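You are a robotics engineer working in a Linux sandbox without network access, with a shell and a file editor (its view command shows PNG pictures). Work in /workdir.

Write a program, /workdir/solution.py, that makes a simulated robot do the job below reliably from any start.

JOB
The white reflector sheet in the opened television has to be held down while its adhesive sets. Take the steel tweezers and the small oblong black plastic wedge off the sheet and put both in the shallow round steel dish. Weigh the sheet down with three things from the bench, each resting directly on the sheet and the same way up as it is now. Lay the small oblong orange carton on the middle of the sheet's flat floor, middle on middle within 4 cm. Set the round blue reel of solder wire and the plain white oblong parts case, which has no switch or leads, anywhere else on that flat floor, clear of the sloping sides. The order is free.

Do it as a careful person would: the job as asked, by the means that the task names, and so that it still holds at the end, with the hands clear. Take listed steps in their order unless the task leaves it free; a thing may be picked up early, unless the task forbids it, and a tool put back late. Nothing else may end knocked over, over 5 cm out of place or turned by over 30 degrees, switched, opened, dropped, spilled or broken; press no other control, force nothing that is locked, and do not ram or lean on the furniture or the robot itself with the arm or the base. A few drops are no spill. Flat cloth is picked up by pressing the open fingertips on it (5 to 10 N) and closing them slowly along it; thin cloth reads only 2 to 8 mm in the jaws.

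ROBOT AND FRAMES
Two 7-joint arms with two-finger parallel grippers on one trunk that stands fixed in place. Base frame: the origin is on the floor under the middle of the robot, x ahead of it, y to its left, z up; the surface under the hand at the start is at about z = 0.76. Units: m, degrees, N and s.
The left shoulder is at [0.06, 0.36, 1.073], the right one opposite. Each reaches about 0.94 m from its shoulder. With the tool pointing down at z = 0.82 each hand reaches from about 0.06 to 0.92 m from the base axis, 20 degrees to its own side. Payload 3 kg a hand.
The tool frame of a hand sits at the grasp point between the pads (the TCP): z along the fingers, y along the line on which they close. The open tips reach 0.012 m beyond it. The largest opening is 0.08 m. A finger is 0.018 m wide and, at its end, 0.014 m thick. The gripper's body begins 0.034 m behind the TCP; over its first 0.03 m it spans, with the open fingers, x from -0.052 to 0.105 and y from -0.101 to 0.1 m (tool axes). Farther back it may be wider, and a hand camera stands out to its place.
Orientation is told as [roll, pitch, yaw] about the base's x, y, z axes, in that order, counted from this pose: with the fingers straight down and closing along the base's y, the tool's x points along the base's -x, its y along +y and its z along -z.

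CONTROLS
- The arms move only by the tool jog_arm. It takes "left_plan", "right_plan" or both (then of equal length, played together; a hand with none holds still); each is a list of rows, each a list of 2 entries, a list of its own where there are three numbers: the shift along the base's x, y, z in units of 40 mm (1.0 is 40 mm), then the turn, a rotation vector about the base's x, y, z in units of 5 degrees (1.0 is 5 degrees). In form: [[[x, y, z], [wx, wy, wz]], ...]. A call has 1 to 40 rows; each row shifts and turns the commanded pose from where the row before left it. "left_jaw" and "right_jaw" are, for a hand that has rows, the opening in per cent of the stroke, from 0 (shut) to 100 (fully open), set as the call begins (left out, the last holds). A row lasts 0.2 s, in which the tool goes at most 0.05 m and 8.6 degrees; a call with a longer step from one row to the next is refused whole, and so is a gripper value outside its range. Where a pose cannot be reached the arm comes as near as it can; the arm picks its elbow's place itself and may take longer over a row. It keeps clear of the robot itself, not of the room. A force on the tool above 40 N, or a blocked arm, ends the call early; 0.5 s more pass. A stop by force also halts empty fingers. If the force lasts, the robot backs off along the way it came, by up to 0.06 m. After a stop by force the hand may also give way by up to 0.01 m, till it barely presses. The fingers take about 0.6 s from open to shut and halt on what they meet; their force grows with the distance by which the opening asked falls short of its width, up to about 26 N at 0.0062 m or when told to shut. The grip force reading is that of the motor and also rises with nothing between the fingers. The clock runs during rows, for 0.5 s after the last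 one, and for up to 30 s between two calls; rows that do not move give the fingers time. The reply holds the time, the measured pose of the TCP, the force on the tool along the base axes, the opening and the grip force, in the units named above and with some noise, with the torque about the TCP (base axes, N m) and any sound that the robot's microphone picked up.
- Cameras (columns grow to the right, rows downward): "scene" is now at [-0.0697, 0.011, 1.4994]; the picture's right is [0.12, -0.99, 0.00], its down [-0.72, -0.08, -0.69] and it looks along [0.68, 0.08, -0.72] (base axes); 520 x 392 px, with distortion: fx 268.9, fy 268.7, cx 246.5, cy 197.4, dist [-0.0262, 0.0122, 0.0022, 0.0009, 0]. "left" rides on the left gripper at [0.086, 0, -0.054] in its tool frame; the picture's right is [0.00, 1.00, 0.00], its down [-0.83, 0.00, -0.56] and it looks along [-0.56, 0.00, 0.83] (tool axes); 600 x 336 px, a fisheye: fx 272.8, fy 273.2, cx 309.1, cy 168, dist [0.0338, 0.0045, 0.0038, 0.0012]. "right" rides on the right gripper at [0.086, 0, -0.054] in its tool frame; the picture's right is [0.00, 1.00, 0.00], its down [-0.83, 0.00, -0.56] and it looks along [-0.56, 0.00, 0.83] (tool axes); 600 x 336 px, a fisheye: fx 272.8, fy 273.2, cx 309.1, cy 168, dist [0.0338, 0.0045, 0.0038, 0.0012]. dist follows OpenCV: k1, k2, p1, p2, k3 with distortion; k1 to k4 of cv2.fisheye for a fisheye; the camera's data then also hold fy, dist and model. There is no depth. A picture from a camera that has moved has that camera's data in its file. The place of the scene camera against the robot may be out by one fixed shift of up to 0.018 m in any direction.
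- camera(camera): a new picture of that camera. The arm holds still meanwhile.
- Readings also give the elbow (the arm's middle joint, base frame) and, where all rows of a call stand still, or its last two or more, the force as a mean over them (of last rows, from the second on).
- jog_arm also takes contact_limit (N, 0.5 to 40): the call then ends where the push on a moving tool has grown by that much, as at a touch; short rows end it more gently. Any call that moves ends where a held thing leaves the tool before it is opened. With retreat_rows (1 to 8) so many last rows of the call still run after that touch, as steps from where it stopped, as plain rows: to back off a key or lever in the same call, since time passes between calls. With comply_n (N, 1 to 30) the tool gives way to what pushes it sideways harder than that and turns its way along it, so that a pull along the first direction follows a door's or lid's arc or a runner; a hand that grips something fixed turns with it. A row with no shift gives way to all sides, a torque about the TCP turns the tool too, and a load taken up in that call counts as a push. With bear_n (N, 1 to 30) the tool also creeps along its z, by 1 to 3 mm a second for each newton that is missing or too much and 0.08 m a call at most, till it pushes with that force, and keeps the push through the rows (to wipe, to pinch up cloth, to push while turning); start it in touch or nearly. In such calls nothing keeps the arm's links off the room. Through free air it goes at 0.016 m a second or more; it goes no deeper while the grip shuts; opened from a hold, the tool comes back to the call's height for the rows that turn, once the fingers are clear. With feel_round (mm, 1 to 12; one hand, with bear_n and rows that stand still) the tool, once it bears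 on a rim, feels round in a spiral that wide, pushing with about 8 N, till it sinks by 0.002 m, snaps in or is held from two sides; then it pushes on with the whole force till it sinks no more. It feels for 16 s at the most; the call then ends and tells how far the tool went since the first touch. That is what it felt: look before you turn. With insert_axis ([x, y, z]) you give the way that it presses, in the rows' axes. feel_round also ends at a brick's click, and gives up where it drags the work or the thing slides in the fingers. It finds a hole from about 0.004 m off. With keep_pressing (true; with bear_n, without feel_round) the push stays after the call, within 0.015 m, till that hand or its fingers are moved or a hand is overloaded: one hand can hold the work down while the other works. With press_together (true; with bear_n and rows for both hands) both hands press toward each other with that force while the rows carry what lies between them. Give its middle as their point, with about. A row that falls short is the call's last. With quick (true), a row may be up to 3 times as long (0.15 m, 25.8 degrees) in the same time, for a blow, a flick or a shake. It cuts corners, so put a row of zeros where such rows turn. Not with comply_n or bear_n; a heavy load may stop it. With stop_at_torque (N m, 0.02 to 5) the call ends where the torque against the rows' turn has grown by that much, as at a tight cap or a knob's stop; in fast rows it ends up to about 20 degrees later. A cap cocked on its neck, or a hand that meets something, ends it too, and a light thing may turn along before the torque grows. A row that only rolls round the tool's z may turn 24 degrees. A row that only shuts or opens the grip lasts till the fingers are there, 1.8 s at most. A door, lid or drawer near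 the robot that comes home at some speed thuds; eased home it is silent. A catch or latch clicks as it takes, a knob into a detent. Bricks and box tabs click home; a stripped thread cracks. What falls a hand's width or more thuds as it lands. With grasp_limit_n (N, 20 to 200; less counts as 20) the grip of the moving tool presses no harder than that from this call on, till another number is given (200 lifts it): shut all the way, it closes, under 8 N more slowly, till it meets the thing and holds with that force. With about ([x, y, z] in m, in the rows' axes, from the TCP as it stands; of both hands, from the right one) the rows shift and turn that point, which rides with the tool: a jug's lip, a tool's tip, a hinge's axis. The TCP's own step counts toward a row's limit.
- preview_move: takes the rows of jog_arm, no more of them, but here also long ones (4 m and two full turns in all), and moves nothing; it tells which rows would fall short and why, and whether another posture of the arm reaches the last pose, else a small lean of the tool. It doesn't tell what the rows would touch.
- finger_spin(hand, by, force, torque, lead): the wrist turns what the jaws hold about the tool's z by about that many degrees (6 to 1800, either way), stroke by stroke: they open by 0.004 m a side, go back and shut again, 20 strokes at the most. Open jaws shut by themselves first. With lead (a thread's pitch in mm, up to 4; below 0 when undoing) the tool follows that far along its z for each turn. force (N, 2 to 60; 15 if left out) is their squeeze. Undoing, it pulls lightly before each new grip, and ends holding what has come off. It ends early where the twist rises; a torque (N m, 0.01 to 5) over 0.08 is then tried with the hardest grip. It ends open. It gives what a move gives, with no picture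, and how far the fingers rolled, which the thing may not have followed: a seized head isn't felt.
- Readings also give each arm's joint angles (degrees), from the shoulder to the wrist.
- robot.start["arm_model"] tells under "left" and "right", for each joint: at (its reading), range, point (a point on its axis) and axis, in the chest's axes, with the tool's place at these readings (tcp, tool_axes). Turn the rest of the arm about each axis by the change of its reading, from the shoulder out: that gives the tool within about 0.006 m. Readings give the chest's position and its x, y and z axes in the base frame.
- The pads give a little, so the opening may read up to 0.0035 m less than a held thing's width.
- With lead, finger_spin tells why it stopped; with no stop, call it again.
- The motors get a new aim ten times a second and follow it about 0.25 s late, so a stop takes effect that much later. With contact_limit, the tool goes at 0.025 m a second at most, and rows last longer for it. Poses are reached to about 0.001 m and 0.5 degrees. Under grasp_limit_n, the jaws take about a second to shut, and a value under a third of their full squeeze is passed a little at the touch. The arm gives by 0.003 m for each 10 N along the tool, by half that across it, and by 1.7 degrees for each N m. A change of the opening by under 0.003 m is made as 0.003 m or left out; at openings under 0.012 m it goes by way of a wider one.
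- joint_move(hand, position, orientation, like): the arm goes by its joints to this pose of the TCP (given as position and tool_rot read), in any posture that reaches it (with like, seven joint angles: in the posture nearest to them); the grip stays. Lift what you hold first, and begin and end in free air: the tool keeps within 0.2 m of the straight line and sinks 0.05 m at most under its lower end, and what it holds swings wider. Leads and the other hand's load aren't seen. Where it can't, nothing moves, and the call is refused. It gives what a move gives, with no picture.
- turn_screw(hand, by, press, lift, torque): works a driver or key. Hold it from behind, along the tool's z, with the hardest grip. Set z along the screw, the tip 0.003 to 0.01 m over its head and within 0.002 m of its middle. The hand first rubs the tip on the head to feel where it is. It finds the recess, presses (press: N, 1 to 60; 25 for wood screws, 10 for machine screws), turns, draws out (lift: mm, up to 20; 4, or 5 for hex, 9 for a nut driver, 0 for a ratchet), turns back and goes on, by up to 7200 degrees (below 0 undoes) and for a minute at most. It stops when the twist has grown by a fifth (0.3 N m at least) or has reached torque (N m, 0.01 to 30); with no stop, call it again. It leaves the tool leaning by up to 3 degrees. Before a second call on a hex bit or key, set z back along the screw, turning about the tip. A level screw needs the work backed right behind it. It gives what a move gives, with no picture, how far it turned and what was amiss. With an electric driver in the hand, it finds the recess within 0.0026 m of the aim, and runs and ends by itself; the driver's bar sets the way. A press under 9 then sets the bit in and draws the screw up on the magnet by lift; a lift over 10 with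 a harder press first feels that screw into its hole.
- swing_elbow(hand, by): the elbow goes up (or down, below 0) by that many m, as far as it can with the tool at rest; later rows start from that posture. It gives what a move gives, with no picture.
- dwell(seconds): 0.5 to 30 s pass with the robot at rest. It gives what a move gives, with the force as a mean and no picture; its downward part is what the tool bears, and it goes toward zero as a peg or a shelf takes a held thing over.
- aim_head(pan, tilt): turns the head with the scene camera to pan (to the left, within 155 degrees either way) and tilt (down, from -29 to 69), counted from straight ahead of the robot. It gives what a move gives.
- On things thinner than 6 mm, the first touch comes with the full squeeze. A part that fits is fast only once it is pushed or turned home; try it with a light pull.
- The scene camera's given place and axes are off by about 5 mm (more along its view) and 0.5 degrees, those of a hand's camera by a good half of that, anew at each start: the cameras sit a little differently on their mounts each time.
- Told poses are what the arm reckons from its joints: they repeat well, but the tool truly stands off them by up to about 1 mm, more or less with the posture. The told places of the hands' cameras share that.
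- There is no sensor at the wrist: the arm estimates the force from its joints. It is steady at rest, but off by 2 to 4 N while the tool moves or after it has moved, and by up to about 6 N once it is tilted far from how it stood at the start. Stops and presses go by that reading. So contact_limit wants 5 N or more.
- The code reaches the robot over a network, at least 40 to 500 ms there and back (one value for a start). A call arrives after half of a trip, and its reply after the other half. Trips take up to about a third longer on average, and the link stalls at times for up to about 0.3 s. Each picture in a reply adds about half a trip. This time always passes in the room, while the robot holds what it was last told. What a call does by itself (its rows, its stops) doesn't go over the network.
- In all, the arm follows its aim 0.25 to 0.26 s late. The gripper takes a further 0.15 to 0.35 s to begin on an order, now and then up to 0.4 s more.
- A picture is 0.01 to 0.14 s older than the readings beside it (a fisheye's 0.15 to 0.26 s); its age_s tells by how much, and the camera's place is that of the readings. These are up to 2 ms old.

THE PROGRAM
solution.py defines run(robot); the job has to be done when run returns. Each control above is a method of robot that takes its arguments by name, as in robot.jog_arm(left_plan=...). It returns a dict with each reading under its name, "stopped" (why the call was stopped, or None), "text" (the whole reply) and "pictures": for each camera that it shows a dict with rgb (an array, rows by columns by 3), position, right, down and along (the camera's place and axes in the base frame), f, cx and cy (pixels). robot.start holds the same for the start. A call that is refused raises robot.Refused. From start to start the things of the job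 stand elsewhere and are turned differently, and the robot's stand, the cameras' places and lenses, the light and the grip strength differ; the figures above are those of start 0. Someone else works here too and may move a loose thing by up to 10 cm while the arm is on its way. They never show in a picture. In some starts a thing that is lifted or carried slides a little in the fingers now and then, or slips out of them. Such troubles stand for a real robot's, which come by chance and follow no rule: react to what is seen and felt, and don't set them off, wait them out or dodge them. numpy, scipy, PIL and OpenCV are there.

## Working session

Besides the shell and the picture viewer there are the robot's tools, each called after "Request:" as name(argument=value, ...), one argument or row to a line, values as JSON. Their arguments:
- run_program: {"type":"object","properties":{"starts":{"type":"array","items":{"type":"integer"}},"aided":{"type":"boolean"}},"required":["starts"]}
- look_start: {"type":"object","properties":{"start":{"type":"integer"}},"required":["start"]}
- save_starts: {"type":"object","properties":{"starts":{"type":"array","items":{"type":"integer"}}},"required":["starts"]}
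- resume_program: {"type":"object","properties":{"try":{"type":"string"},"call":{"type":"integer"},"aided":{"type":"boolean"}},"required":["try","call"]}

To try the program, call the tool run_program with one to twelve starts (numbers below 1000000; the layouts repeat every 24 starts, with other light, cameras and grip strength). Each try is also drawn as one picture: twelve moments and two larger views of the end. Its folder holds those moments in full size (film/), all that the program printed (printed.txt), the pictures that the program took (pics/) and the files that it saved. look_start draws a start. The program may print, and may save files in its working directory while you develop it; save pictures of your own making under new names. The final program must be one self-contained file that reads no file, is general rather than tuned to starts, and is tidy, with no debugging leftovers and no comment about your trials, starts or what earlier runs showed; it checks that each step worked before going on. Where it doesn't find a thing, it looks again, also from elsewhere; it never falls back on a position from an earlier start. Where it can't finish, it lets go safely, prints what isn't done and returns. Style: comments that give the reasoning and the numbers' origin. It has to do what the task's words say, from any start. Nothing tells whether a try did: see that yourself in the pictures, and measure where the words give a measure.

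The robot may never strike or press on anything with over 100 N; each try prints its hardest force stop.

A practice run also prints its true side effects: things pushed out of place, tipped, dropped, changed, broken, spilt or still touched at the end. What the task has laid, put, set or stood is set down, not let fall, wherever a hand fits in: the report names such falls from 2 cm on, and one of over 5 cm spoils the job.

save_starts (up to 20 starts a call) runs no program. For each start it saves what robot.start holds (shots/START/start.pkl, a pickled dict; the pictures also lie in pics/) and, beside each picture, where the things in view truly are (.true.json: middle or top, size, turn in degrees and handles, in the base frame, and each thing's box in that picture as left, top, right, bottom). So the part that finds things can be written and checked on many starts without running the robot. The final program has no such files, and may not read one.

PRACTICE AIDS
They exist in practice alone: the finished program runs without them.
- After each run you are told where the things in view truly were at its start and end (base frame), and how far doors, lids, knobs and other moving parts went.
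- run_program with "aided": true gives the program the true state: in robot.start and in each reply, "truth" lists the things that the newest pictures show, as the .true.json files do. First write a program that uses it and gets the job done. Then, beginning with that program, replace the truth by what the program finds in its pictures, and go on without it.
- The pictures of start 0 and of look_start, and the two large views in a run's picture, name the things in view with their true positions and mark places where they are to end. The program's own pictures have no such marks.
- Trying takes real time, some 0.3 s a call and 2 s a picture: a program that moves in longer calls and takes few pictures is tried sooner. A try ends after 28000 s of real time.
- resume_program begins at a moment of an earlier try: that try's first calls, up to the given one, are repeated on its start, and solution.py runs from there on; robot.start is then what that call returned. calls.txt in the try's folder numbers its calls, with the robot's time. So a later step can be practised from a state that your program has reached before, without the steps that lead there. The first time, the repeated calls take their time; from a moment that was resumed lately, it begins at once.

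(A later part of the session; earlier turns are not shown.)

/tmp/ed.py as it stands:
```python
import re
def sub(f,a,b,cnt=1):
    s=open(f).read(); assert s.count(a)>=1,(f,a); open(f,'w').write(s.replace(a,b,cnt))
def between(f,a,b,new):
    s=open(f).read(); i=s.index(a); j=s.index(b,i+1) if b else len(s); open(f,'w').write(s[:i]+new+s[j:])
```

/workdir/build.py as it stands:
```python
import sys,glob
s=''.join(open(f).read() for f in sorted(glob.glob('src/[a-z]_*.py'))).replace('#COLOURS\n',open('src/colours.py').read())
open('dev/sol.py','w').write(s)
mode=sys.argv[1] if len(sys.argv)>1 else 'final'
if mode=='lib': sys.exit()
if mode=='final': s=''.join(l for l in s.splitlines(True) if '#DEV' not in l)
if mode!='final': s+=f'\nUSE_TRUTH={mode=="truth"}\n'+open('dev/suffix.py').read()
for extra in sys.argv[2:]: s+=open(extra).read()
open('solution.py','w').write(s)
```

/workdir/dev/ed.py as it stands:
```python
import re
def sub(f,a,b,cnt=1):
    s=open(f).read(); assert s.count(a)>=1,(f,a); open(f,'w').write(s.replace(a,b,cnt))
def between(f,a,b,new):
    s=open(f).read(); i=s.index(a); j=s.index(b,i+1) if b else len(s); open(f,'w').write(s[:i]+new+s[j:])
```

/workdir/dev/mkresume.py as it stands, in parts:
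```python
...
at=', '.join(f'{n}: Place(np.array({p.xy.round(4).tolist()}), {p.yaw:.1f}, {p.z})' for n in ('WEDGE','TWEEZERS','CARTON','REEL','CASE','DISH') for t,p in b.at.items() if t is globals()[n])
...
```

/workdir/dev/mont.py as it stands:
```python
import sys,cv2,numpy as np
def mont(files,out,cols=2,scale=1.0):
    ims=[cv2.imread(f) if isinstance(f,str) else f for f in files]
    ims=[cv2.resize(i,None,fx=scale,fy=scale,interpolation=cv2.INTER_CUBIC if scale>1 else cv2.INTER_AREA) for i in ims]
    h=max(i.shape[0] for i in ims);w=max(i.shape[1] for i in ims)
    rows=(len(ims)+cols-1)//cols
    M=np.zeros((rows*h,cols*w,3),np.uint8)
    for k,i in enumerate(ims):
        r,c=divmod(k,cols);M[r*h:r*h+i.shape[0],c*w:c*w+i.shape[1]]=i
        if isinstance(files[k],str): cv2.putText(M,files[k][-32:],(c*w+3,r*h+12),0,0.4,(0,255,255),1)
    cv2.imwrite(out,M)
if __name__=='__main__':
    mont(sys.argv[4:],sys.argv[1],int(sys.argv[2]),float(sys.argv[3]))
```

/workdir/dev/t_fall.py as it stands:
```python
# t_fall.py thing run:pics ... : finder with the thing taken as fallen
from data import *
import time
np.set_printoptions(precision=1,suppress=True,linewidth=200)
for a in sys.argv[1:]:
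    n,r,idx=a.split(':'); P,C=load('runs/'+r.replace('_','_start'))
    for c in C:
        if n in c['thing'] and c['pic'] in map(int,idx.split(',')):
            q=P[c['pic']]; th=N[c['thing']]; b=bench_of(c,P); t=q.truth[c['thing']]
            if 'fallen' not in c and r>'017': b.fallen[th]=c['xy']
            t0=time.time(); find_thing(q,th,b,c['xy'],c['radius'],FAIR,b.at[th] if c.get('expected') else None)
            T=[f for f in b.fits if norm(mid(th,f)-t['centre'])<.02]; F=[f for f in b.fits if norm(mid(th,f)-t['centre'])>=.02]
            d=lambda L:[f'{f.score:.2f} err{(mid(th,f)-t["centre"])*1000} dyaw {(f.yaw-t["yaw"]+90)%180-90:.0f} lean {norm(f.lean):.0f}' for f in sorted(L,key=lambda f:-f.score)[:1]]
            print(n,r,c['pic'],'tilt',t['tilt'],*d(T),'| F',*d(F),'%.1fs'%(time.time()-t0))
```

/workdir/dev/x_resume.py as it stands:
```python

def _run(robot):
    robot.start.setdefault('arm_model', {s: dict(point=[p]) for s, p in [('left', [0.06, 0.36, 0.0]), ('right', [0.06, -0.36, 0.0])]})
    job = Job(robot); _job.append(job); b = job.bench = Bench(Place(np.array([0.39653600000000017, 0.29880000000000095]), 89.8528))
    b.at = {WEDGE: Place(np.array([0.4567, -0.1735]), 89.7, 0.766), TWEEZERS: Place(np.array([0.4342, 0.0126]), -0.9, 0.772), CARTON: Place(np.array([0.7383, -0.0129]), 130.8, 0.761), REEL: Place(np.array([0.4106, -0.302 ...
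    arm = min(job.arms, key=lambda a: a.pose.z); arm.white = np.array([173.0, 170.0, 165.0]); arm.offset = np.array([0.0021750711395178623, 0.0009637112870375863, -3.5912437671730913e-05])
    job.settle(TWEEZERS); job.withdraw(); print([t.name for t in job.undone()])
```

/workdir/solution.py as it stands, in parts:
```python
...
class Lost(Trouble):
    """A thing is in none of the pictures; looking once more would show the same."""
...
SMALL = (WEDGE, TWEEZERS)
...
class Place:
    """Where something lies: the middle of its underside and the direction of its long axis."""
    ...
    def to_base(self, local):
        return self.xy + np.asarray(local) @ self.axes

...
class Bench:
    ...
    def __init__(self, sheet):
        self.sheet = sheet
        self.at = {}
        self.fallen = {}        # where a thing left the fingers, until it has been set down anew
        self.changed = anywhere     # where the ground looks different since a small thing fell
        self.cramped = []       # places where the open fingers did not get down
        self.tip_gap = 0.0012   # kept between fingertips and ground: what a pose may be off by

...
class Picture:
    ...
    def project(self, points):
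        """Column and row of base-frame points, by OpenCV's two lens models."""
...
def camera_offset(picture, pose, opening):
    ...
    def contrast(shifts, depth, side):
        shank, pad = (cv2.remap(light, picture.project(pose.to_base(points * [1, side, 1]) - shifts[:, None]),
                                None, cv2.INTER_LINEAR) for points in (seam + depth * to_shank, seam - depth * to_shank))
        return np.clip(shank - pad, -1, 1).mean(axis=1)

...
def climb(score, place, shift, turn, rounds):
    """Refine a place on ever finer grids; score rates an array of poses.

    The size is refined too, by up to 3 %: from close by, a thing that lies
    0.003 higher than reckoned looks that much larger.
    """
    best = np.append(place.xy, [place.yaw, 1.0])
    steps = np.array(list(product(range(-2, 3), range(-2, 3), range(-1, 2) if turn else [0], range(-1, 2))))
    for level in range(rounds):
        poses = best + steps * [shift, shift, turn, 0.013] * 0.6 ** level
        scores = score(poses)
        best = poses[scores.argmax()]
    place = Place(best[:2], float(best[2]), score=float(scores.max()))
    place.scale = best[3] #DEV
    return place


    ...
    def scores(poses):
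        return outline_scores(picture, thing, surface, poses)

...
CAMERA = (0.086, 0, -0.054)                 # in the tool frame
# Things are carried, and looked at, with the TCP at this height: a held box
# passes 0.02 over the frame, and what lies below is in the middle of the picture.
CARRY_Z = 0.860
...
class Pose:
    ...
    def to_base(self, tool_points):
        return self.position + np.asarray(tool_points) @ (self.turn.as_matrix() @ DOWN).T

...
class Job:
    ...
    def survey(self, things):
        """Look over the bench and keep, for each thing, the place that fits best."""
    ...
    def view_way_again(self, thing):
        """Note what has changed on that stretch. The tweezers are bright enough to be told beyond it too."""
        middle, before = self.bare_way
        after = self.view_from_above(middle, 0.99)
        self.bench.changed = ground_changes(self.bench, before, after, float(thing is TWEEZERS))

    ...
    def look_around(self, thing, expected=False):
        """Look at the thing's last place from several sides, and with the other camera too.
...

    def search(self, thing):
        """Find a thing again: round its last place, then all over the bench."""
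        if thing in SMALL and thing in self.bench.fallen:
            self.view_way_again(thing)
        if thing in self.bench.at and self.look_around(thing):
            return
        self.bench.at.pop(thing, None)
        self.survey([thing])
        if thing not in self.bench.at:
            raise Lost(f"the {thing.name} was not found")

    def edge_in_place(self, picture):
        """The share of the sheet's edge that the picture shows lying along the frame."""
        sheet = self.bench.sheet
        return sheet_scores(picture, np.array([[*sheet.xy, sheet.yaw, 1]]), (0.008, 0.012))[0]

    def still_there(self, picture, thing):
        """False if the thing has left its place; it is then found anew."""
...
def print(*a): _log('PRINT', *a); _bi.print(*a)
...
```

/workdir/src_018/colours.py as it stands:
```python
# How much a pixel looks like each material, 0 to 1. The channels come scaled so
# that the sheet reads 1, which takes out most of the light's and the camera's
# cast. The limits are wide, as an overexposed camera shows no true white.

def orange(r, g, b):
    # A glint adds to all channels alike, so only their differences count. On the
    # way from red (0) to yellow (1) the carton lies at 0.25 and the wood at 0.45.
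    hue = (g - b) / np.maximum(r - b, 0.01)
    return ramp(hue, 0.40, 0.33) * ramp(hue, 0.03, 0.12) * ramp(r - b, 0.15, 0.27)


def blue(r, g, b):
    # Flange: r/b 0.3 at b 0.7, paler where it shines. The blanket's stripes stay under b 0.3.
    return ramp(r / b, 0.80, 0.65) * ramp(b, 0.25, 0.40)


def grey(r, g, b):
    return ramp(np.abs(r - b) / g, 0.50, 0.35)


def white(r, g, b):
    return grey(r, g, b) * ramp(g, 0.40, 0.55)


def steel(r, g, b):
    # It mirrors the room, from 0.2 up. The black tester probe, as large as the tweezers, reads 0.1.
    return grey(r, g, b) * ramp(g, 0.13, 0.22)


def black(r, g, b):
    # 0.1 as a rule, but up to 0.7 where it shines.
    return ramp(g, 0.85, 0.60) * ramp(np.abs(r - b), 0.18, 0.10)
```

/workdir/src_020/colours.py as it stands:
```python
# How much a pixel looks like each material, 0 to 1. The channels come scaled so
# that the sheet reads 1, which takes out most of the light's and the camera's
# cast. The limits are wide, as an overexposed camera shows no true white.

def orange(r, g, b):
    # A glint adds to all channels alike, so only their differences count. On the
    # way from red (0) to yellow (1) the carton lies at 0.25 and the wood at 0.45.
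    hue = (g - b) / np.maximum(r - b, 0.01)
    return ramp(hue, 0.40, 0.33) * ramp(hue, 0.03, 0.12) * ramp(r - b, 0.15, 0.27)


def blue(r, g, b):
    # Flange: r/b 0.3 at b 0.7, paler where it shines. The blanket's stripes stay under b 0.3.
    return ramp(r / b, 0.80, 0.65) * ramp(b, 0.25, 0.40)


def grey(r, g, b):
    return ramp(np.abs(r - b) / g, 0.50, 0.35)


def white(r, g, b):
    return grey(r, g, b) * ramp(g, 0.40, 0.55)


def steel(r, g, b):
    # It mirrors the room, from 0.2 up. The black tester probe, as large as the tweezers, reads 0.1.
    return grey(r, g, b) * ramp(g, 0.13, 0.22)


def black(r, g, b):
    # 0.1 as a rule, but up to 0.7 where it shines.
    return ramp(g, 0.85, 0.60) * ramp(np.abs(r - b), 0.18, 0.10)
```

Request:
resume_program(
  try="021_start54",
  call=109,
  aided=true,
)

```text
start 54: the program ran to its end; ended at 275 s after 41 calls; force stops 0; side effects: none; picture: runs/022_start54/film.png
truly, at the start (base frame, m): steel tweezers middle [0.389, 0.192, 0.773], turned -4.0 degrees; steel screw dish middle [0.448, -0.177, 0.774], turned 38.0 degrees; black plastic wedge middle [0.398, 0.08, 0.777], turned -90.0 degrees; orange carton middle [0.74, -0.01, 0.775], turned 131.0 degrees; backlight pan of the television top [0.395, 0.3, 0.773], turned -90.0 degrees; white parts case middle [0.273, -0.252, 0.777], turned 160.0 degrees; reel of solder wire middle [0.412, -0.301, 0.773], turned -83.0 degrees; heart pattern blanket middle [0.585, 0.193, 0.761], its own corners [[0.21, 0.683, 0.761], [0.21, -0.265, 0.761], [0.96, -0.265, 0.761], [0.96, 0.532, 0.761]], 100% lying open; black lead of the LED tester middle [0.591, 0.279, 0.764]; red lead of the LED tester middle [0.581, 0.294, 0.764]; sprung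 leg of the steel tweezers middle [0.388, 0.192, 0.776], turned to 3.4 degrees (shut 0.0, open 4.0); white reflector sheet middle [0.401, 0.299, 0.782], its own corners [[0.201, 0.648, 0.809], [0.201, -0.048, 0.809], [0.602, -0.048, 0.808], [0.602, 0.648, 0.808]], 100% lying open; opened television middle [0.4, 0.298, 0.788], turned -90.0 degrees; red probe of the LED tester middle [0.55, -0.173, 0.766], turned -98.0 degrees; black probe of the LED tester middle [0.58, -0.173, 0.766], turned -98.0 degrees; black stand foot of the television middle [0.664, 0.429, 0.768], turned -164.0 degrees
truly, at the end (base frame, m): steel tweezers middle [0.44, -0.201, 0.781], turned -90.0 degrees; steel screw dish middle [0.448, -0.177, 0.774], turned 37.0 degrees; black plastic wedge middle [0.459, -0.176, 0.77], turned -91.0 degrees; orange carton middle [0.74, -0.01, 0.775], turned 131.0 degrees; backlight pan of the television top [0.395, 0.3, 0.773], turned -90.0 degrees; white parts case middle [0.273, -0.252, 0.777], turned 160.0 degrees; reel of solder wire middle [0.412, -0.301, 0.773], turned -83.0 degrees; red lead of the multimeter middle [0.389, 0.689, 0.758]; black lead of the multimeter middle [0.349, 0.688, 0.746]; white diffuser plate middle [0.585, -0.595, 0.761], turned 0.0 degrees; LED strip tester middle [0.682, 0.633, 0.78], turned -92.0 degrees; range dial of the multimeter middle [0.691, 0.83, 0.809], turned to -0.0 degrees (shut -180.0, open 180.0); black stand foot of the television middle [0.664, 0.429, 0.768], turned -164.0 degrees; white reflector sheet middle [0.401, 0.3, 0.782], its own corners [[0.201, 0.649, 0.808], [0.201, -0.047, 0.808], [0.602, -0.047, 0.808], [0.602, 0.649, 0.809]], 100% lying open; opened television middle [0.4, 0.298, 0.788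], turned -90.0 degrees
truly, parts that move: sprung leg of the steel tweezers turns from 0 (shut) to 4 (open) degrees: 3.4 at the start, -0 to 3.4 on the way, 3.4 at the end; red rocker switch of the LED tester turns from -12 (shut) to 12 (open) degrees: -12 at the start, -12 to -12 on the way, -12 at the end; range dial of the multimeter turns from -180 (shut) to 180 (open) degrees: -0 at the start, -0 to -0 on the way, -0 at the end; top drawer of the chest slides from 0 (shut) to 380 (open) mm: 0 at the start, 0 to 0 on the way, 0 at the end
['white parts case', 'orange carton', 'reel of solder wire']
```

```bash
cd /workdir && grep -v -e "->\|jog [a-z]* 2 {}" runs/022_start54/log.txt | sed 's/ q \[[^]]*\] //' | cut -c1-140 | head -50; python3 dev/mkresume.py 021_start53 36 TWEEZERS; python3 build.py log dev/x_resume.py
```

```text
 211.0 APPROACH steel tweezers
 213.5   jog left 2 {'left_jaw': 100.0} [0.4297, 0.013, 0.8601] [-0.1, 0.1, -0.9] F [0.0, -0.6, -0.3] w 0.0798 
 214.6 EDGE 0.182
 214.6 FIND steel tweezers pic 0 r 0.13 [0.4363 0.012 ] -2 s=0.78 err=[ 0.3 -1. ] true ([0.436, 0.013, 0.774], -2.0, 3) 1.5s
 217.9   jog left 2 {'left_jaw': 25.0} [0.4318, 0.0129, 0.8323] [-0.1, 0.1, -2.1] F [0.1, -1.1, 0.5] w 0.0202 
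 218.9 FIND steel tweezers pic 1 r 0.13 [0.4377 0.0119] -2 s=0.80 err=[ 1.7 -1.1] true ([0.436, 0.013, 0.774], -2.0, 3) 1.0s
 221.2   jog left 2 {'left_jaw': 25.0} [0.4334, 0.0127, 0.8322] [-0.1, 0.1, -2.1] F [-0.8, -1.1, 0.1] w 0.0202 
 222.2   jog left 2 {'left_jaw': 0.0} [0.4335, 0.0188, 0.8321] [-0.1, 0.1, -2.1] F [-0.3, -1.0, 0.2] w 0.0 
 224.7   jog left 9 {'contact_limit': 10} [0.4341, 0.0187, 0.7953] [-0.1, 0.1, -2.1] F [-0.2, 0.1, 0.4] w 0.0 
 228.0   jog left 13 {'contact_limit': 5} [0.434, 0.0184, 0.787] [-0.1, 0.1, -2.1] F [-0.7, -1.1, 1.8] w 0.0stopped in row 13 (left hand): t
 230.2   jog left 8 {'contact_limit': 18} [0.4349, 0.0502, 0.787] [-0.2, 0.1, -1.6] F [-1.0, -1.6, 1.8] w 0.0 
 231.5   jog left 3 {} [0.4348, 0.0498, 0.8589] [0.3, -0.1, -1.6] F [0.0, -1.7, -2.5] w 0.0 
 234.4   jog left 2 {'left_jaw': 100.0} [0.4343, 0.0278, 0.8593] [-0.1, 0.0, -1.5] F [0.3, 0.8, -0.9] w 0.08 
 235.5 EDGE 0.164
 235.5 FIND steel tweezers pic 2 r 0.13 [0.4365 0.0347] 345 s=0.76 err=[ 0.5 -1.3] true ([0.436, 0.036, 0.773], -15.0, 1) 1.1s
 238.1   jog left 3 {'left_jaw': 37.5} [0.4328, 0.0363, 0.8146] [0.0, 0.0, -15.3] F [-0.2, -1.1, 0.0] w 0.0299 
 239.2 FIND steel tweezers pic 3 r 0.13 [0.4361 0.0345] 344 s=0.78 err=[ 0.1 -1.5] true ([0.436, 0.036, 0.773], -15.0, 1) 1.0s
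 241.4   jog left 2 {'left_jaw': 37.5} [0.4323, 0.0365, 0.8148] [0.0, 0.0, -15.2] F [-0.4, -0.9, -0.1] w 0.0299 
 241.4 PICK left steel tweezers 
 243.2   jog left 6 {'contact_limit': 10} [0.4324, 0.0359, 0.7911] [0.0, 0.0, -15.2] F [0.1, -1.2, -0.8] w 0.0299 
 245.5   jog left 8 {'contact_limit': 7} [0.4323, 0.036, 0.7848] [0.0, 0.0, -15.2] F [0.0, 0.9, 2.0] w 0.0299 
 247.5   jog left 5 {'left_jaw': 0.0} [0.4322, 0.0356, 0.7847] [-0.1, -0.1, -15.7] F [0.4, -0.7, 2.3] w 0.009 
 248.9   jog left 4 {} [0.4318, 0.0367, 0.8593] [0.0, 0.0, -15.7] F [0.6, -0.4, -1.1] w 0.009 
 250.0 EDGE 0.109
 250.0 PUT left steel tweezers 
 250.0 CARRY left steel tweezers  
 253.9   jog left 14 {} [0.4386, -0.1939, 0.8329] [0.3, -0.1, -89.8] F [-0.4, -0.6, -0.7] w 0.009 
 255.0 FIND steel dish pic 4 r 0.13 [ 0.4467 -0.1767] 0 s=0.60 err=[-1.3  0.3] true ([0.448, -0.177, 0.774], 38.0, 0) 0.1s
 256.9   jog left 4 {} [0.4392, -0.1937, 0.8323] [0.3, -14.2, -90.0] F [-1.3, 0.0, -1.0] w 0.009 
 259.2   jog left 8 {'contact_limit': 10} [0.4388, -0.194, 0.7976] [0.3, -14.1, -90.0] F [-0.5, -0.4, 0.2] w 0.009 
 261.8   jog left 10 {'contact_limit': 5} [0.4393, -0.194, 0.7917] [0.4, -13.9, -90.1] F [-0.3, -1.9, 3.5] w 0.009 
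 264.9   jog left 5 {'left_jaw': 22.5} [0.4391, -0.1939, 0.7904] [0.3, -13.9, -90.1] F [-0.2, -0.6, -0.1] w 0.0179 
 266.2   jog left 3 {} [0.439, -0.1936, 0.8585] [-0.1, -14.0, -89.9] F [-0.5, 0.6, -1.1] w 0.0179 
 266.2 CONFIRM left steel tweezers
 267.9   jog left 3 {'left_jaw': 100.0} [0.4385, -0.1942, 0.8788] [0.1, -0.2, -89.9] F [0.5, -0.7, -0.6] w 0.08 
 269.0 FIND steel dish pic 5 r 0.13 [ 0.4464 -0.1764] 0 s=0.69 err=[-1.6  0.6] true ([0.448, -0.177, 0.774], 37.0, 0) 0.1s
 269.0 FIND steel tweezers pic 5 r 0.05 [ 0.4377 -0.2015] 269 s=0.87 lean=13 z=0.782 err=[-2.2  0. ] true ([0.44, -0.201, 0.781], -90.0, 13)
 269.0 WITHDRAW
 274.5   jog left 22 {} [0.4283, 0.6195, 1.078] [0.0, -0.3, 20.3] F [0.9, -0.9, -0.2] w 0.08 
 274.5 PRINT ['white parts case', 'orange carton', 'reel of solder wire']
call 164
```

```bash
cd /workdir; python3 - <<'EOF'
import sys; sys.path.insert(0,'dev')
from ed import *
M,V,A,P,J=('src/%s.py'%n for n in ('a_model','b_vision','c_arm','d_plan','e_job'))
sub(V,'''    for level in range(rounds):
        poses = best + steps * [shift, shift, turn, 0.013] * 0.6 ** level''','''    for fineness in 0.6 ** np.arange(rounds):
        poses = best + steps * [shift, shift, turn, 0.013] * fineness''')
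sub(V,'''    place = Place(best[:2], float(best[2]), score=float(scores.max()))
    place.scale = best[3] #DEV
    return place
''','''    return Place(best[:2], float(best[2]), score=float(scores.max()))
''')
sub(A,"# Things are carried, and looked at, with the TCP at this height: a held box","# Things cross the frame, and are looked at, with the TCP at this height: a held box")
sub(A,"# passes 0.02 over the frame, and what","# passes 0.02 over it, and what")
EOF
python3 build.py final; wc solution.py; python3 -m pyflakes solution.py 2>&1 | head; grep -n -i "DEV\|truth\|open(\|pickle\|start [0-9]\|trial\|run [0-9]\|debug\|TODO" solution.py; awk 'length>120' solution.py; python3 - <<'EOF'
import ast,re
s=open('/workdir/solution.py').read(); t=ast.parse(s)
names={n.name for n in ast.walk(t) if isinstance(n,(ast.FunctionDef,ast.ClassDef))}|{x.id for n in t.body if isinstance(n,ast.Assign) for x in ast.walk(n) if isinstance(x,ast.Name) and isinstance(x.ctx,ast.Store)}|{n.attr for n in ast.walk(t) if isinstance(n,ast.Attribute) and isinstance(n.ctx,ast.Store)}
print('unused:',[n for n in names if len(re.findall(r'\b'+n+r'\b',s))<2])
EOF
sed -n '/^    def close_in/,/^    def confirm/p' solution.py
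```

```text
 1617  9653 76847 solution.py
python3.13: No module named pyflakes
                                None, cv2.INTER_LINEAR) for points in (seam + depth * to_shank, seam - depth * to_shank))
unused: []
    def close_in(self, arm, thing, grip):
        """Lower the hand in two stages, correcting the grip by a look at each.

        The second look is from just over the thing, as it may be moved at any
        time. Returns None if it was.
        """
        arm.travel(grip.pose.overhead(), OPEN)
        for stage in range(2):
            picture = self.snap(arm)
            if stage == 0:
                self.edge_before = self.edge_in_place(picture)
            if not self.still_there(picture, thing):
                return None
            grip = next((g for g in grips(self.bench, arm, thing) if abs(g.pose.yaw - grip.pose.yaw) < 25), None)
            if grip is None:
                return None
            # This move is not made by feel, so the tips stay over all that the open fingers could span.
            clear = float(self.bench.top(grip.pose.xy, [thing], OPEN / 2 + 0.03)) + TIP + 0.006
            arm.move(grip.pose.at(max(grip.pose.z + HOVER, clear)), grip.opening)
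        return grip

    def approach(self, thing):
        """Bring a hand just over the thing, ready to take it."""
        for _ in range(8):
            if thing not in self.bench.at:
                self.search(thing)
            if all(arm.radius(self.bench.at[thing].xy) > UPRIGHT_REACH for arm in self.arms):
                self.draw_nearer(thing)
                continue
            arm, grip = self.choose(thing)
            grip = self.close_in(arm, thing, grip)
            if grip is None:
                continue
            if thing in WEIGHTS or lack_of_room(self.bench, grip.pose, grip.opening, [thing]) < thing.height:
                return arm, grip
            self.draw_clear(arm, thing, grip)
        raise Trouble(f"the {thing.name} was never where the last look had shown it")

    def pick(self, arm, thing, grip):
        self.seen_from_elsewhere = None
        if arm.touch_down(grip.pose, 0.0, 7) > 0.007:
            self.bench.cramped.append(grip.pose.xy)
            raise Trouble(f"the fingers met something on their way down to the {thing.name}")
        arm.set_jaws(0.0)
        # The pads give, so the reading may be 0.0035 under the width.
        if not thing.width - 0.006 < arm.opening < thing.width + 0.005:
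            arm.set_jaws(grip.opening)
            raise Trouble(f"the fingers did not shut on the {thing.name}")
        arm.held = thing
        arm.move(arm.pose.at(carry_z(self.bench, thing, arm.pose.xy)))
        upright = replace(arm.pose, lean=holding_lean(thing, grip.pose.yaw))
        if not arm.is_at(upright, 0.004, 4):
            arm.move(upright)
        # Where the sheet bulges, the tips can pinch it. It is too light to feel, but then hides the frame.
        if (thing in SMALL and self.bench.within(SHEET_HALF, grip.pose.xy)
                and self.edge_in_place(self.snap(arm)) < 0.4 * self.edge_before - 0.02):
            arm.touch_down(grip.pose, 0.0)
            arm.release()
            self.bench.tip_gap += 0.001
            raise Trouble(f"the sheet came up with the {thing.name}; both were laid back")

    def carry(self, arm, thing, grip, blocked):
        """Bring the held thing over its berth. The dish gets a fresh look from there."""
        bench = self.bench
        relief = partial(carry_z, bench, thing)
        for _ in range(5):
            berth = next((b for b in varied(berths(bench, arm, thing, grip, blocked), 10)
                          if arm.can_follow([b.pose.overhead(), b.pose])), None)
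            if berth is None:
                break
            arm.move(berth.pose.overhead().at(relief(berth.pose.xy)), within=ROUGHLY, relief=relief)
            if DISH not in bench.at or bench.gap(DISH, berth.place.xy) > 0:
                return berth
            before = bench.at[DISH].xy
            seen = self.update(self.snap(arm), DISH)
            if not seen:        # from higher up, the fingers and their load hide less of it
                arm.move(Pose(arm.pose.xy, 0.96, arm.pose.yaw, -15 * unit(arm.pose.yaw)))
                seen = self.update(self.snap(arm), DISH, 0.20)
            if not seen:
                del bench.at[DISH]      # the thing is parked on the floor until the dish is found
            elif norm(bench.at[DISH].xy - before) < 0.02:
                for fresh in berths(bench, arm, thing, grip, blocked):
                    if abs(fresh.pose.yaw - berth.pose.yaw) < 15 and bench.gap(DISH, fresh.place.xy) < 0:
                        return fresh
        raise Trouble(f"no place for the {thing.name} is in reach")

    def put(self, arm, thing, grip):
        blocked = []
        for _ in range(3):
            berth = self.carry(arm, thing, grip, blocked)
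            arm.move(berth.pose.at(berth.pose.z + 0.04))
            early = arm.touch_down(berth.pose.at(berth.pose.z + berth.short), 0.0 if berth.short else 0.002)
            # A thing that slid in the fingers touches a little early. From 0.015
            # on, it stands on something else: every box and the rim are higher.
            if early < 0.015:
                arm.nudge(0.0008)
                arm.release()
                self.bench.at[thing] = berth.place
                self.bench.fallen.pop(thing, None)
                arm.rise()
                return
            arm.rise()
            if thing in WEIGHTS:
                blocked.append(berth.place.xy)
        raise Trouble(f"something is in the way of the {thing.name}")

    def confirm(self, arm, thing):
```

```bash
cd /workdir && sed -i -E 's/(self|bench|surfaces|b)\.fallen/\1.astray/g' src/*.py dev/suffix.py dev/data.py dev/mkresume.py dev/t_fall.py && python3 - <<'EOF'
import sys; sys.path.insert(0,'dev')
from ed import *
M,V,A,P,J=('src/%s.py'%n for n in ('a_model','b_vision','c_arm','d_plan','e_job'))
sub(M,'# where a thing left the fingers, until it has been set down anew','# where a thing was lost, from the fingers or from sight, until it is set down')
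sub(M,'looks different since a small thing fell','looks different since a small thing was lost')
between(J,'    def search(self','    def edge_in_place','''    def search(self, thing):
        """Find a thing again: lying flat round its last place, then lying anyhow, then all over the bench."""
        bench = self.bench
        if thing in bench.at:
            if thing not in bench.astray and self.look_around(thing):
                return
            bench.astray.setdefault(thing, bench.at[thing].xy)
            if thing in SMALL:
                self.view_way_again(thing)
            if self.look_around(thing):
                return
            del bench.at[thing]
        self.survey([thing])
        if thing not in bench.at:
            raise Lost(f"the {thing.name} was not found")

''')
between(V,'        shank, pad = (cv2.remap','        return np.clip(shank','''        lines = (pose.to_base((seam + way * depth * to_shank) * [1, side, 1]) for way in (1, -1))
        shank, pad = (cv2.remap(light, picture.project(line - shifts[:, None]), None, cv2.INTER_LINEAR)
                      for line in lines)
''')
EOF
python3 build.py final && awk 'length>120' solution.py; grep -n "fallen" solution.py; python3 -c "import solution" && rm -rf src_023 && cp -r src src_023 && md5sum solution.py
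```

```text
1272:        """Keep a picture of the stretch between floor and dish, to tell later what has fallen on it."""
b6308ef37b934de705e613db8eec273b  solution.py
```

Request:
run_program(
  starts=[72,73,74,75,76,77],
)

```text
start 72: the program ran to its end; ended at 353 s after 181 calls; force stops 0; side effects: none; picture: runs/023_start72/film.png
truly, at the start (base frame, m): steel tweezers middle [0.389, 0.192, 0.773], turned -4.0 degrees; steel screw dish middle [0.456, -0.195, 0.774], turned 179.0 degrees; black plastic wedge middle [0.398, 0.081, 0.777], turned -94.0 degrees; orange carton middle [0.908, 0.144, 0.775], turned -81.0 degrees; backlight pan of the television top [0.395, 0.3, 0.773], turned -90.0 degrees; white parts case middle [0.325, -0.223, 0.777], turned 136.0 degrees; reel of solder wire middle [0.468, -0.344, 0.773], turned -35.0 degrees; white reflector sheet middle [0.401, 0.299, 0.782], its own corners [[0.201, 0.648, 0.809], [0.201, -0.048, 0.809], [0.602, -0.048, 0.808], [0.602, 0.648, 0.808]], 100% lying open; opened television middle [0.4, 0.298, 0.788], turned -90.0 degrees; red probe of the LED tester middle [0.55, -0.173, 0.766], turned -98.0 degrees; sprung leg of the steel tweezers middle [0.388, 0.192, 0.776], turned to 3.4 degrees (shut 0.0, open 4.0); black probe of the LED tester middle [0.58, -0.173, 0.766], turned -98.0 degrees; heart pattern blanket middle [0.585, 0.193, 0.761], its own corners [[0.21, 0.683, 0.761], [0.21, -0.265, 0.761], [0.96, -0.265, 0.761], [0.96, 0.532, 0.761]], 100% lying open; red lead of the LED tester middle [0.581, 0.294, 0.764]; black lead of the LED tester middle [0.591, 0.279, 0.764]; black stand foot of the television middle [0.664, 0.429, 0.768], turned -164.0 degrees
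truly, at the end (base frame, m): steel tweezers middle [0.45, -0.218, 0.781], turned -91.0 degrees; steel screw dish middle [0.456, -0.196, 0.774], turned -179.0 degrees; black plastic wedge middle [0.441, -0.196, 0.77], turned -92.0 degrees; orange carton middle [0.393, 0.305, 0.785], turned -90.0 degrees; backlight pan of the television top [0.395, 0.3, 0.773], turned -90.0 degrees; white parts case middle [0.393, 0.485, 0.786], turned 90.0 degrees; reel of solder wire middle [0.393, 0.092, 0.785], turned 10.0 degrees; red lead of the multimeter middle [0.389, 0.689, 0.758]; black lead of the multimeter middle [0.349, 0.688, 0.746]; white diffuser plate middle [0.585, -0.595, 0.761], turned 0.0 degrees; LED strip tester middle [0.682, 0.633, 0.78], turned -92.0 degrees; range dial of the multimeter middle [0.691, 0.83, 0.809], turned to -0.0 degrees (shut -180.0, open 180.0); black stand foot of the television middle [0.664, 0.429, 0.768], turned -164.0 degrees; white reflector sheet middle [0.402, 0.3, 0.782], its own corners [[0.201, 0.649, 0.809], [0.202, -0.047, 0.808], [0.603, -0.046, 0.809], [0.602, 0.649, 0.808]], 100% lying open; opened television middle [0.4, 0.298, 0.788], turned -90.0 degrees
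truly, parts that move: sprung leg of the steel tweezers turns from 0 (shut) to 4 (open) degrees: 3.4 at the start, 3.3 to 3.6 on the way, 3.4 at the end; red rocker switch of the LED tester turns from -12 (shut) to 12 (open) degrees: -12 at the start, -12 to -12 on the way, -12 at the end; range dial of the multimeter turns from -180 (shut) to 180 (open) degrees: -0 at the start, -0 to -0 on the way, -0 at the end; top drawer of the chest slides from 0 (shut) to 380 (open) mm: 0 at the start, 0 to 0 on the way, 0 at the end
Done: tweezers and wedge are in the dish; carton, reel and case rest on the sheet.

start 73: the program ran to its end; ended at 311 s after 178 calls; force stops 0; side effects: none; picture: runs/023_start73/film.png
truly, at the start (base frame, m): steel tweezers middle [0.389, 0.242, 0.773], turned -4.0 degrees; steel screw dish middle [0.454, -0.153, 0.774], turned -90.0 degrees; black plastic wedge middle [0.398, 0.13, 0.777], turned -90.0 degrees; orange carton middle [0.716, 0.336, 0.775], turned -51.0 degrees; backlight pan of the television top [0.395, 0.35, 0.773], turned -90.0 degrees; white parts case middle [0.272, -0.138, 0.777], turned -48.0 degrees; reel of solder wire middle [0.39, -0.262, 0.773], turned -88.0 degrees; black probe of the LED tester middle [0.58, -0.123, 0.766], turned -98.0 degrees; red probe of the LED tester middle [0.55, -0.123, 0.766], turned -98.0 degrees; red lead of the LED tester middle [0.581, 0.344, 0.764]; black lead of the LED tester middle [0.591, 0.329, 0.764]; white reflector sheet middle [0.401, 0.349, 0.782], its own corners [[0.201, 0.698, 0.809], [0.201, 0.002, 0.809], [0.602, 0.002, 0.808], [0.602, 0.698, 0.808]], 100% lying open; opened television middle [0.4, 0.348, 0.788], turned -90.0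 degrees; black stand foot of the television middle [0.664, 0.479, 0.768], turned -164.0 degrees; heart pattern blanket middle [0.585, 0.243, 0.761], its own corners [[0.21, 0.733, 0.761], [0.21, -0.215, 0.761], [0.96, -0.215, 0.761], [0.96, 0.582, 0.761]], 100% lying open; sprung leg of the steel tweezers middle [0.388, 0.242, 0.776], turned to 3.4 degrees (shut 0.0, open 4.0)
truly, at the end (base frame, m): steel tweezers middle [0.447, -0.177, 0.781], turned -90.0 degrees; steel screw dish middle [0.453, -0.153, 0.774], turned -90.0 degrees; black plastic wedge middle [0.465, -0.156, 0.77], turned -90.0 degrees; orange carton middle [0.393, 0.356, 0.785], turned -90.0 degrees; backlight pan of the television top [0.395, 0.35, 0.773], turned -90.0 degrees; white parts case middle [0.394, 0.535, 0.786], turned -90.0 degrees; reel of solder wire middle [0.391, 0.14, 0.785], turned -85.0 degrees; red lead of the multimeter middle [0.389, 0.739, 0.758]; white diffuser plate middle [0.585, -0.545, 0.761], turned 0.0 degrees; black lead of the multimeter middle [0.349, 0.738, 0.746]; white reflector sheet middle [0.401, 0.35, 0.782], its own corners [[0.201, 0.699, 0.808], [0.201, 0.004, 0.809], [0.602, 0.003, 0.808], [0.602, 0.699, 0.809]], 100% lying open; opened television middle [0.4, 0.348, 0.788], turned -90.0 degrees; LED strip tester middle [0.682, 0.683, 0.78], turned -92.0 degrees; black stand foot of the television middle [0.664, 0.479, 0.768], turned -164.0 degrees; red lead of the LED tester middle [0.581, 0.344, 0.764]
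truly, parts that move: sprung leg of the steel tweezers turns from 0 (shut) to 4 (open) degrees: 3.4 at the start, 3.3 to 3.6 on the way, 3.4 at the end; red rocker switch of the LED tester turns from -12 (shut) to 12 (open) degrees: -12 at the start, -12 to -12 on the way, -12 at the end; top drawer of the chest slides from 0 (shut) to 380 (open) mm: 0 at the start, 0 to 0 on the way, 0 at the end
Note: the orange carton slipped out of the fingers.
Done: tweezers and wedge are in the dish; carton, reel and case rest on the sheet.

start 74: the program ran to its end; ended at 289 s after 185 calls; force stops 0; side effects: none; picture: runs/023_start74/film.png
truly, at the start (base frame, m): steel tweezers middle [0.389, 0.142, 0.773], turned -4.0 degrees; steel screw dish middle [0.26, -0.295, 0.774], turned 178.0 degrees; black plastic wedge middle [0.398, 0.03, 0.777], turned -83.0 degrees; orange carton middle [0.702, -0.032, 0.775], turned 165.0 degrees; backlight pan of the television top [0.395, 0.25, 0.773], turned -90.0 degrees; white parts case middle [0.457, -0.289, 0.777], turned -169.0 degrees; reel of solder wire middle [0.414, -0.403, 0.773], turned 22.0 degrees; red probe of the LED tester middle [0.55, -0.222, 0.766], turned -98.0 degrees; black probe of the LED tester middle [0.58, -0.222, 0.766], turned -98.0 degrees; heart pattern blanket middle [0.585, 0.143, 0.761], its own corners [[0.21, 0.633, 0.761], [0.21, -0.315, 0.761], [0.96, -0.315, 0.761], [0.96, 0.482, 0.761]], 100% lying open; black lead of the LED tester middle [0.591, 0.229, 0.764]; red lead of the LED tester middle [0.581, 0.244, 0.764]; white diffuser plate middle [0.585, -0.645, 0.761], turned 0.0 degrees; sprung leg of the steel tweezers middle [0.388, 0.142, 0.776],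 turned to 3.4 degrees (shut 0.0, open 4.0); white reflector sheet middle [0.401, 0.249, 0.782], its own corners [[0.201, 0.598, 0.809], [0.201, -0.098, 0.809], [0.602, -0.098, 0.808], [0.602, 0.598, 0.808]], 100% lying open; opened television middle [0.4, 0.248, 0.788], turned -90.0 degrees
truly, at the end (base frame, m): steel tweezers middle [0.258, -0.313, 0.781], turned -92.0 degrees; steel screw dish middle [0.26, -0.291, 0.774], turned 178.0 degrees; black plastic wedge middle [0.273, -0.292, 0.77], turned -90.0 degrees; orange carton middle [0.395, 0.251, 0.785], turned 90.0 degrees; backlight pan of the television top [0.395, 0.25, 0.773], turned -90.0 degrees; white parts case middle [0.394, 0.435, 0.786], turned -90.0 degrees; reel of solder wire middle [0.397, 0.041, 0.785], turned 65.0 degrees; red lead of the multimeter middle [0.389, 0.64, 0.758]; black lead of the multimeter middle [0.349, 0.638, 0.746]; white diffuser plate middle [0.585, -0.645, 0.761], turned 0.0 degrees; LED strip tester middle [0.682, 0.583, 0.78], turned -92.0 degrees; range dial of the multimeter middle [0.691, 0.78, 0.809], turned to -0.0 degrees (shut -180.0, open 180.0)
truly, parts that move: sprung leg of the steel tweezers turns from 0 (shut) to 4 (open) degrees: 3.4 at the start, 3.4 to 3.4 on the way, 3.4 at the end; range dial of the multimeter turns from -180 (shut) to 180 (open) degrees: -0 at the start, -0 to -0 on the way, -0 at the end; red rocker switch of the LED tester turns from -12 (shut) to 12 (open) degrees: -12 at the start, -12 to -12 on the way, -12 at the end; top drawer of the chest slides from 0 (shut) to 380 (open) mm: 0 at the start, 0 to 0 on the way, 0 at the end
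Done: tweezers and wedge are in the dish; carton, reel and case rest on the sheet.

start 75: the program ran to its end; ended at 271 s after 176 calls; force stops 0; side effects: none; picture: runs/023_start75/film.png
truly, at the start (base frame, m): steel tweezers middle [0.389, -0.108, 0.773], turned -4.0 degrees; steel screw dish middle [0.677, -0.509, 0.774], turned 80.0 degrees; black plastic wedge middle [0.397, -0.22, 0.777], turned -87.0 degrees; orange carton middle [0.92, -0.193, 0.775], turned -144.0 degrees; backlight pan of the television top [0.395, 0.0, 0.773], turned -90.0 degrees; white parts case middle [0.316, -0.527, 0.777], turned -83.0 degrees; reel of solder wire middle [0.527, -0.608, 0.773], turned -39.0 degrees; white reflector sheet middle [0.401, -0.001, 0.782], its own corners [[0.201, 0.348, 0.809], [0.201, -0.348, 0.809], [0.602, -0.348, 0.808], [0.602, 0.348, 0.808]], 100% lying open; opened television middle [0.4, -0.002, 0.788], turned -90.0 degrees; sprung leg of the steel tweezers middle [0.388, -0.108, 0.776], turned to 3.4 degrees (shut 0.0, open 4.0); red lead of the LED tester middle [0.581, -0.006, 0.764]; black lead of the LED tester middle [0.591, -0.021, 0.764]; heart pattern blanket middle [0.585, -0.107, 0.761], its own corners [[0.21, 0.383, 0.761], [0.21, -0.565, 0.761], [0.96, -0.565, 0.761], [0.96, 0.232, 0.761]], 100% lying open; red probe of the LED tester middle [0.55, -0.472, 0.766], turned -98.0 degrees; black probe of the LED tester middle [0.58, -0.472, 0.766], turned -98.0 degrees; black stand foot of the television middle [0.664, 0.129, 0.768], turned -164.0 degrees
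truly, at the end (base frame, m): steel tweezers middle [0.67, -0.53, 0.781], turned -90.0 degrees; steel screw dish middle [0.677, -0.508, 0.774], turned 80.0 degrees; black plastic wedge middle [0.689, -0.507, 0.771], turned -90.0 degrees; orange carton middle [0.395, 0.0, 0.785], turned -90.0 degrees; backlight pan of the television top [0.395, 0.0, 0.773], turned -90.0 degrees; white parts case middle [0.395, 0.18, 0.786], turned -90.0 degrees; reel of solder wire middle [0.398, -0.208, 0.785], turned -54.0 degrees; red probe of the LED tester middle [0.55, -0.472, 0.766], turned -98.0 degrees; black probe of the LED tester middle [0.58, -0.472, 0.766], turned -98.0 degrees; range dial of the multimeter middle [0.691, 0.53, 0.809], turned to -0.0 degrees (shut -180.0, open 180.0); red probe of the multimeter middle [0.372, 0.404, 0.764], turned 0.0 degrees; sprung leg of the steel tweezers middle [0.67, -0.529, 0.784], turned to 3.4 degrees (shut 0.0, open 4.0); grey stand base cover middle [0.485, 0.606, 0.68], turned -90.0 degrees; red lead of the multimeter middle [0.389, 0.389, 0.758]; television speaker middle [0.409, 0.696, 0.689], turned -63.0 degrees; yellow wire cap middle [0.636, 0.484, 0.763], turned -90.0 degrees
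truly, parts that move: sprung leg of the steel tweezers turns from 0 (shut) to 4 (open) degrees: 3.4 at the start, 3.3 to 3.6 on the way, 3.4 at the end; range dial of the multimeter turns from -180 (shut) to 180 (open) degrees: -0 at the start, -0 to -0 on the way, -0 at the end; red rocker switch of the LED tester turns from -12 (shut) to 12 (open) degrees: -12 at the start, -12 to -12 on the way, -12 at the end; top drawer of the chest slides from 0 (shut) to 380 (open) mm: 0 at the start, 0 to 0 on the way, 0 at the end
Done: tweezers and wedge are in the dish; carton, reel and case rest on the sheet.

start 76: the program ran to its end; ended at 349 s after 187 calls; force stops 0; side effects: none; picture: runs/023_start76/film.png
truly, at the start (base frame, m): steel tweezers middle [0.439, 0.242, 0.773], turned -4.0 degrees; steel screw dish middle [0.502, -0.122, 0.774], turned -154.0 degrees; black plastic wedge middle [0.448, 0.13, 0.777], turned -91.0 degrees; orange carton middle [0.88, 0.311, 0.775], turned 58.0 degrees; backlight pan of the television top [0.445, 0.35, 0.773], turned -90.0 degrees; white parts case middle [0.321, -0.102, 0.777], turned 84.0 degrees; reel of solder wire middle [0.499, -0.269, 0.773], turned -9.0 degrees; white reflector sheet middle [0.451, 0.349, 0.782], its own corners [[0.251, 0.698, 0.809], [0.251, 0.002, 0.809], [0.652, 0.002, 0.808], [0.652, 0.698, 0.808]], 100% lying open; opened television middle [0.45, 0.348, 0.788], turned -90.0 degrees; red lead of the LED tester middle [0.631, 0.344, 0.764]; black lead of the LED tester middle [0.641, 0.329, 0.764]; sprung leg of the steel tweezers middle [0.438, 0.242, 0.776], turned to 3.4 degrees (shut 0.0, open 4.0); red probe of the LED tester middle [0.6, -0.123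, 0.766], turned -98.0 degrees; black probe of the LED tester middle [0.63, -0.123, 0.766], turned -98.0 degrees; heart pattern blanket middle [0.635, 0.243, 0.761], its own corners [[0.26, 0.733, 0.761], [0.26, -0.215, 0.761], [1.01, -0.215, 0.761], [1.01, 0.582, 0.761]], 100% lying open; black stand foot of the television middle [0.714, 0.479, 0.768], turned -164.0 degrees
truly, at the end (base frame, m): steel tweezers middle [0.498, -0.144, 0.781], turned -89.0 degrees; steel screw dish middle [0.503, -0.122, 0.774], turned -152.0 degrees; black plastic wedge middle [0.488, -0.122, 0.77], turned -92.0 degrees; orange carton middle [0.44, 0.355, 0.785], turned 90.0 degrees; backlight pan of the television top [0.445, 0.35, 0.773], turned -90.0 degrees; white parts case middle [0.44, 0.535, 0.786], turned 90.0 degrees; reel of solder wire middle [0.44, 0.143, 0.785], turned 51.0 degrees; red lead of the multimeter middle [0.439, 0.739, 0.758]; black lead of the multimeter middle [0.399, 0.738, 0.746]; white diffuser plate middle [0.635, -0.545, 0.761], turned 0.0 degrees; white reflector sheet middle [0.451, 0.349, 0.782], its own corners [[0.251, 0.698, 0.808], [0.251, 0.002, 0.809], [0.652, 0.002, 0.808], [0.652, 0.698, 0.809]], 100% lying open; opened television middle [0.45, 0.348, 0.788], turned -90.0 degrees; LED strip tester middle [0.732, 0.683, 0.78], turned -92.0 degrees; black stand foot of the television middle [0.714, 0.479, 0.768], turned -164.0 degrees
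truly, parts that move: sprung leg of the steel tweezers turns from 0 (shut) to 4 (open) degrees: 3.4 at the start, 3.4 to 3.6 on the way, 3.4 at the end; red rocker switch of the LED tester turns from -12 (shut) to 12 (open) degrees: -12 at the start, -12 to -12 on the way, -12 at the end; top drawer of the chest slides from 0 (shut) to 380 (open) mm: 0 at the start, 0 to 0 on the way, 0 at the end; second drawer of the chest slides from 0 (shut) to 380 (open) mm: 0 at the start, 0 to 0 on the way, 0 at the end
Done: tweezers and wedge are in the dish; carton, reel and case rest on the sheet.

start 77: the program ran to its end; ended at 275 s after 163 calls; force stops 0; side effects: none; picture: runs/023_start77/film.png
truly, at the start (base frame, m): steel tweezers middle [0.389, 0.142, 0.773], turned -4.0 degrees; steel screw dish middle [0.463, -0.217, 0.774], turned 175.0 degrees; black plastic wedge middle [0.398, 0.03, 0.777], turned -91.0 degrees; orange carton middle [0.8, -0.08, 0.775], turned 10.0 degrees; backlight pan of the television top [0.395, 0.25, 0.773], turned -90.0 degrees; white parts case middle [0.31, -0.174, 0.777], turned -174.0 degrees; reel of solder wire middle [0.497, -0.399, 0.773], turned 38.0 degrees; black lead of the LED tester middle [0.591, 0.229, 0.764]; heart pattern blanket middle [0.585, 0.143, 0.761], its own corners [[0.21, 0.633, 0.761], [0.21, -0.315, 0.761], [0.96, -0.315, 0.761], [0.96, 0.482, 0.761]], 100% lying open; red lead of the LED tester middle [0.581, 0.244, 0.764]; red probe of the LED tester middle [0.55, -0.223, 0.766], turned -98.0 degrees; black probe of the LED tester middle [0.58, -0.223, 0.766], turned -98.0 degrees; white reflector sheet middle [0.401, 0.249, 0.782], its own corners [[0.201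, 0.598, 0.809], [0.201, -0.098, 0.809], [0.602, -0.098, 0.808], [0.602, 0.598, 0.808]], 100% lying open; opened television middle [0.4, 0.248, 0.788], turned -90.0 degrees; sprung leg of the steel tweezers middle [0.388, 0.142, 0.776], turned to 3.4 degrees (shut 0.0, open 4.0); black stand foot of the television middle [0.664, 0.379, 0.768], turned -164.0 degrees
truly, at the end (base frame, m): steel tweezers middle [0.461, -0.24, 0.781], turned -95.0 degrees; steel screw dish middle [0.463, -0.218, 0.774], turned 175.0 degrees; black plastic wedge middle [0.451, -0.216, 0.77], turned -101.0 degrees; orange carton middle [0.392, 0.246, 0.785], turned 89.0 degrees; backlight pan of the television top [0.395, 0.25, 0.773], turned -90.0 degrees; white parts case middle [0.395, 0.428, 0.786], turned -90.0 degrees; reel of solder wire middle [0.393, 0.04, 0.785], turned 53.0 degrees; red lead of the multimeter middle [0.389, 0.639, 0.758]; black lead of the multimeter middle [0.349, 0.638, 0.746]; white diffuser plate middle [0.585, -0.645, 0.761], turned 0.0 degrees; LED strip tester middle [0.682, 0.583, 0.78], turned -92.0 degrees; range dial of the multimeter middle [0.691, 0.78, 0.809], turned to -0.0 degrees (shut -180.0, open 180.0)
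truly, parts that move: sprung leg of the steel tweezers turns from 0 (shut) to 4 (open) degrees: 3.4 at the start, 3.4 to 3.6 on the way, 3.4 at the end; range dial of the multimeter turns from -180 (shut) to 180 (open) degrees: -0 at the start, -0 to -0 on the way, -0 at the end; red rocker switch of the LED tester turns from -12 (shut) to 12 (open) degrees: -12 at the start, -12 to -12 on the way, -12 at the end; top drawer of the chest slides from 0 (shut) to 380 (open) mm: 0 at the start, 0 to 0 on the way, 0 at the end
Done: tweezers and wedge are in the dish; carton, reel and case rest on the sheet.
```

```bash
cd /workdir && cat > dev/ends.py <<'EOF'
import sys,glob,cv2; sys.path.insert(0,'dev')
from mont import mont
ims=[]
for d in sys.argv[1:]:
    f=sorted(glob.glob(d+'/pics/*.png'))
    for x in (f[-4],f[-2]):
        im=cv2.imread(x); cv2.putText(im,d.split('start')[1],(40,30),0,1,(0,255,255),2); ims.append(im)
mont(ims,'/tmp/m.png',4,0.7)
EOF
python3 dev/ends.py runs/023*
```

```text
(no output)
```

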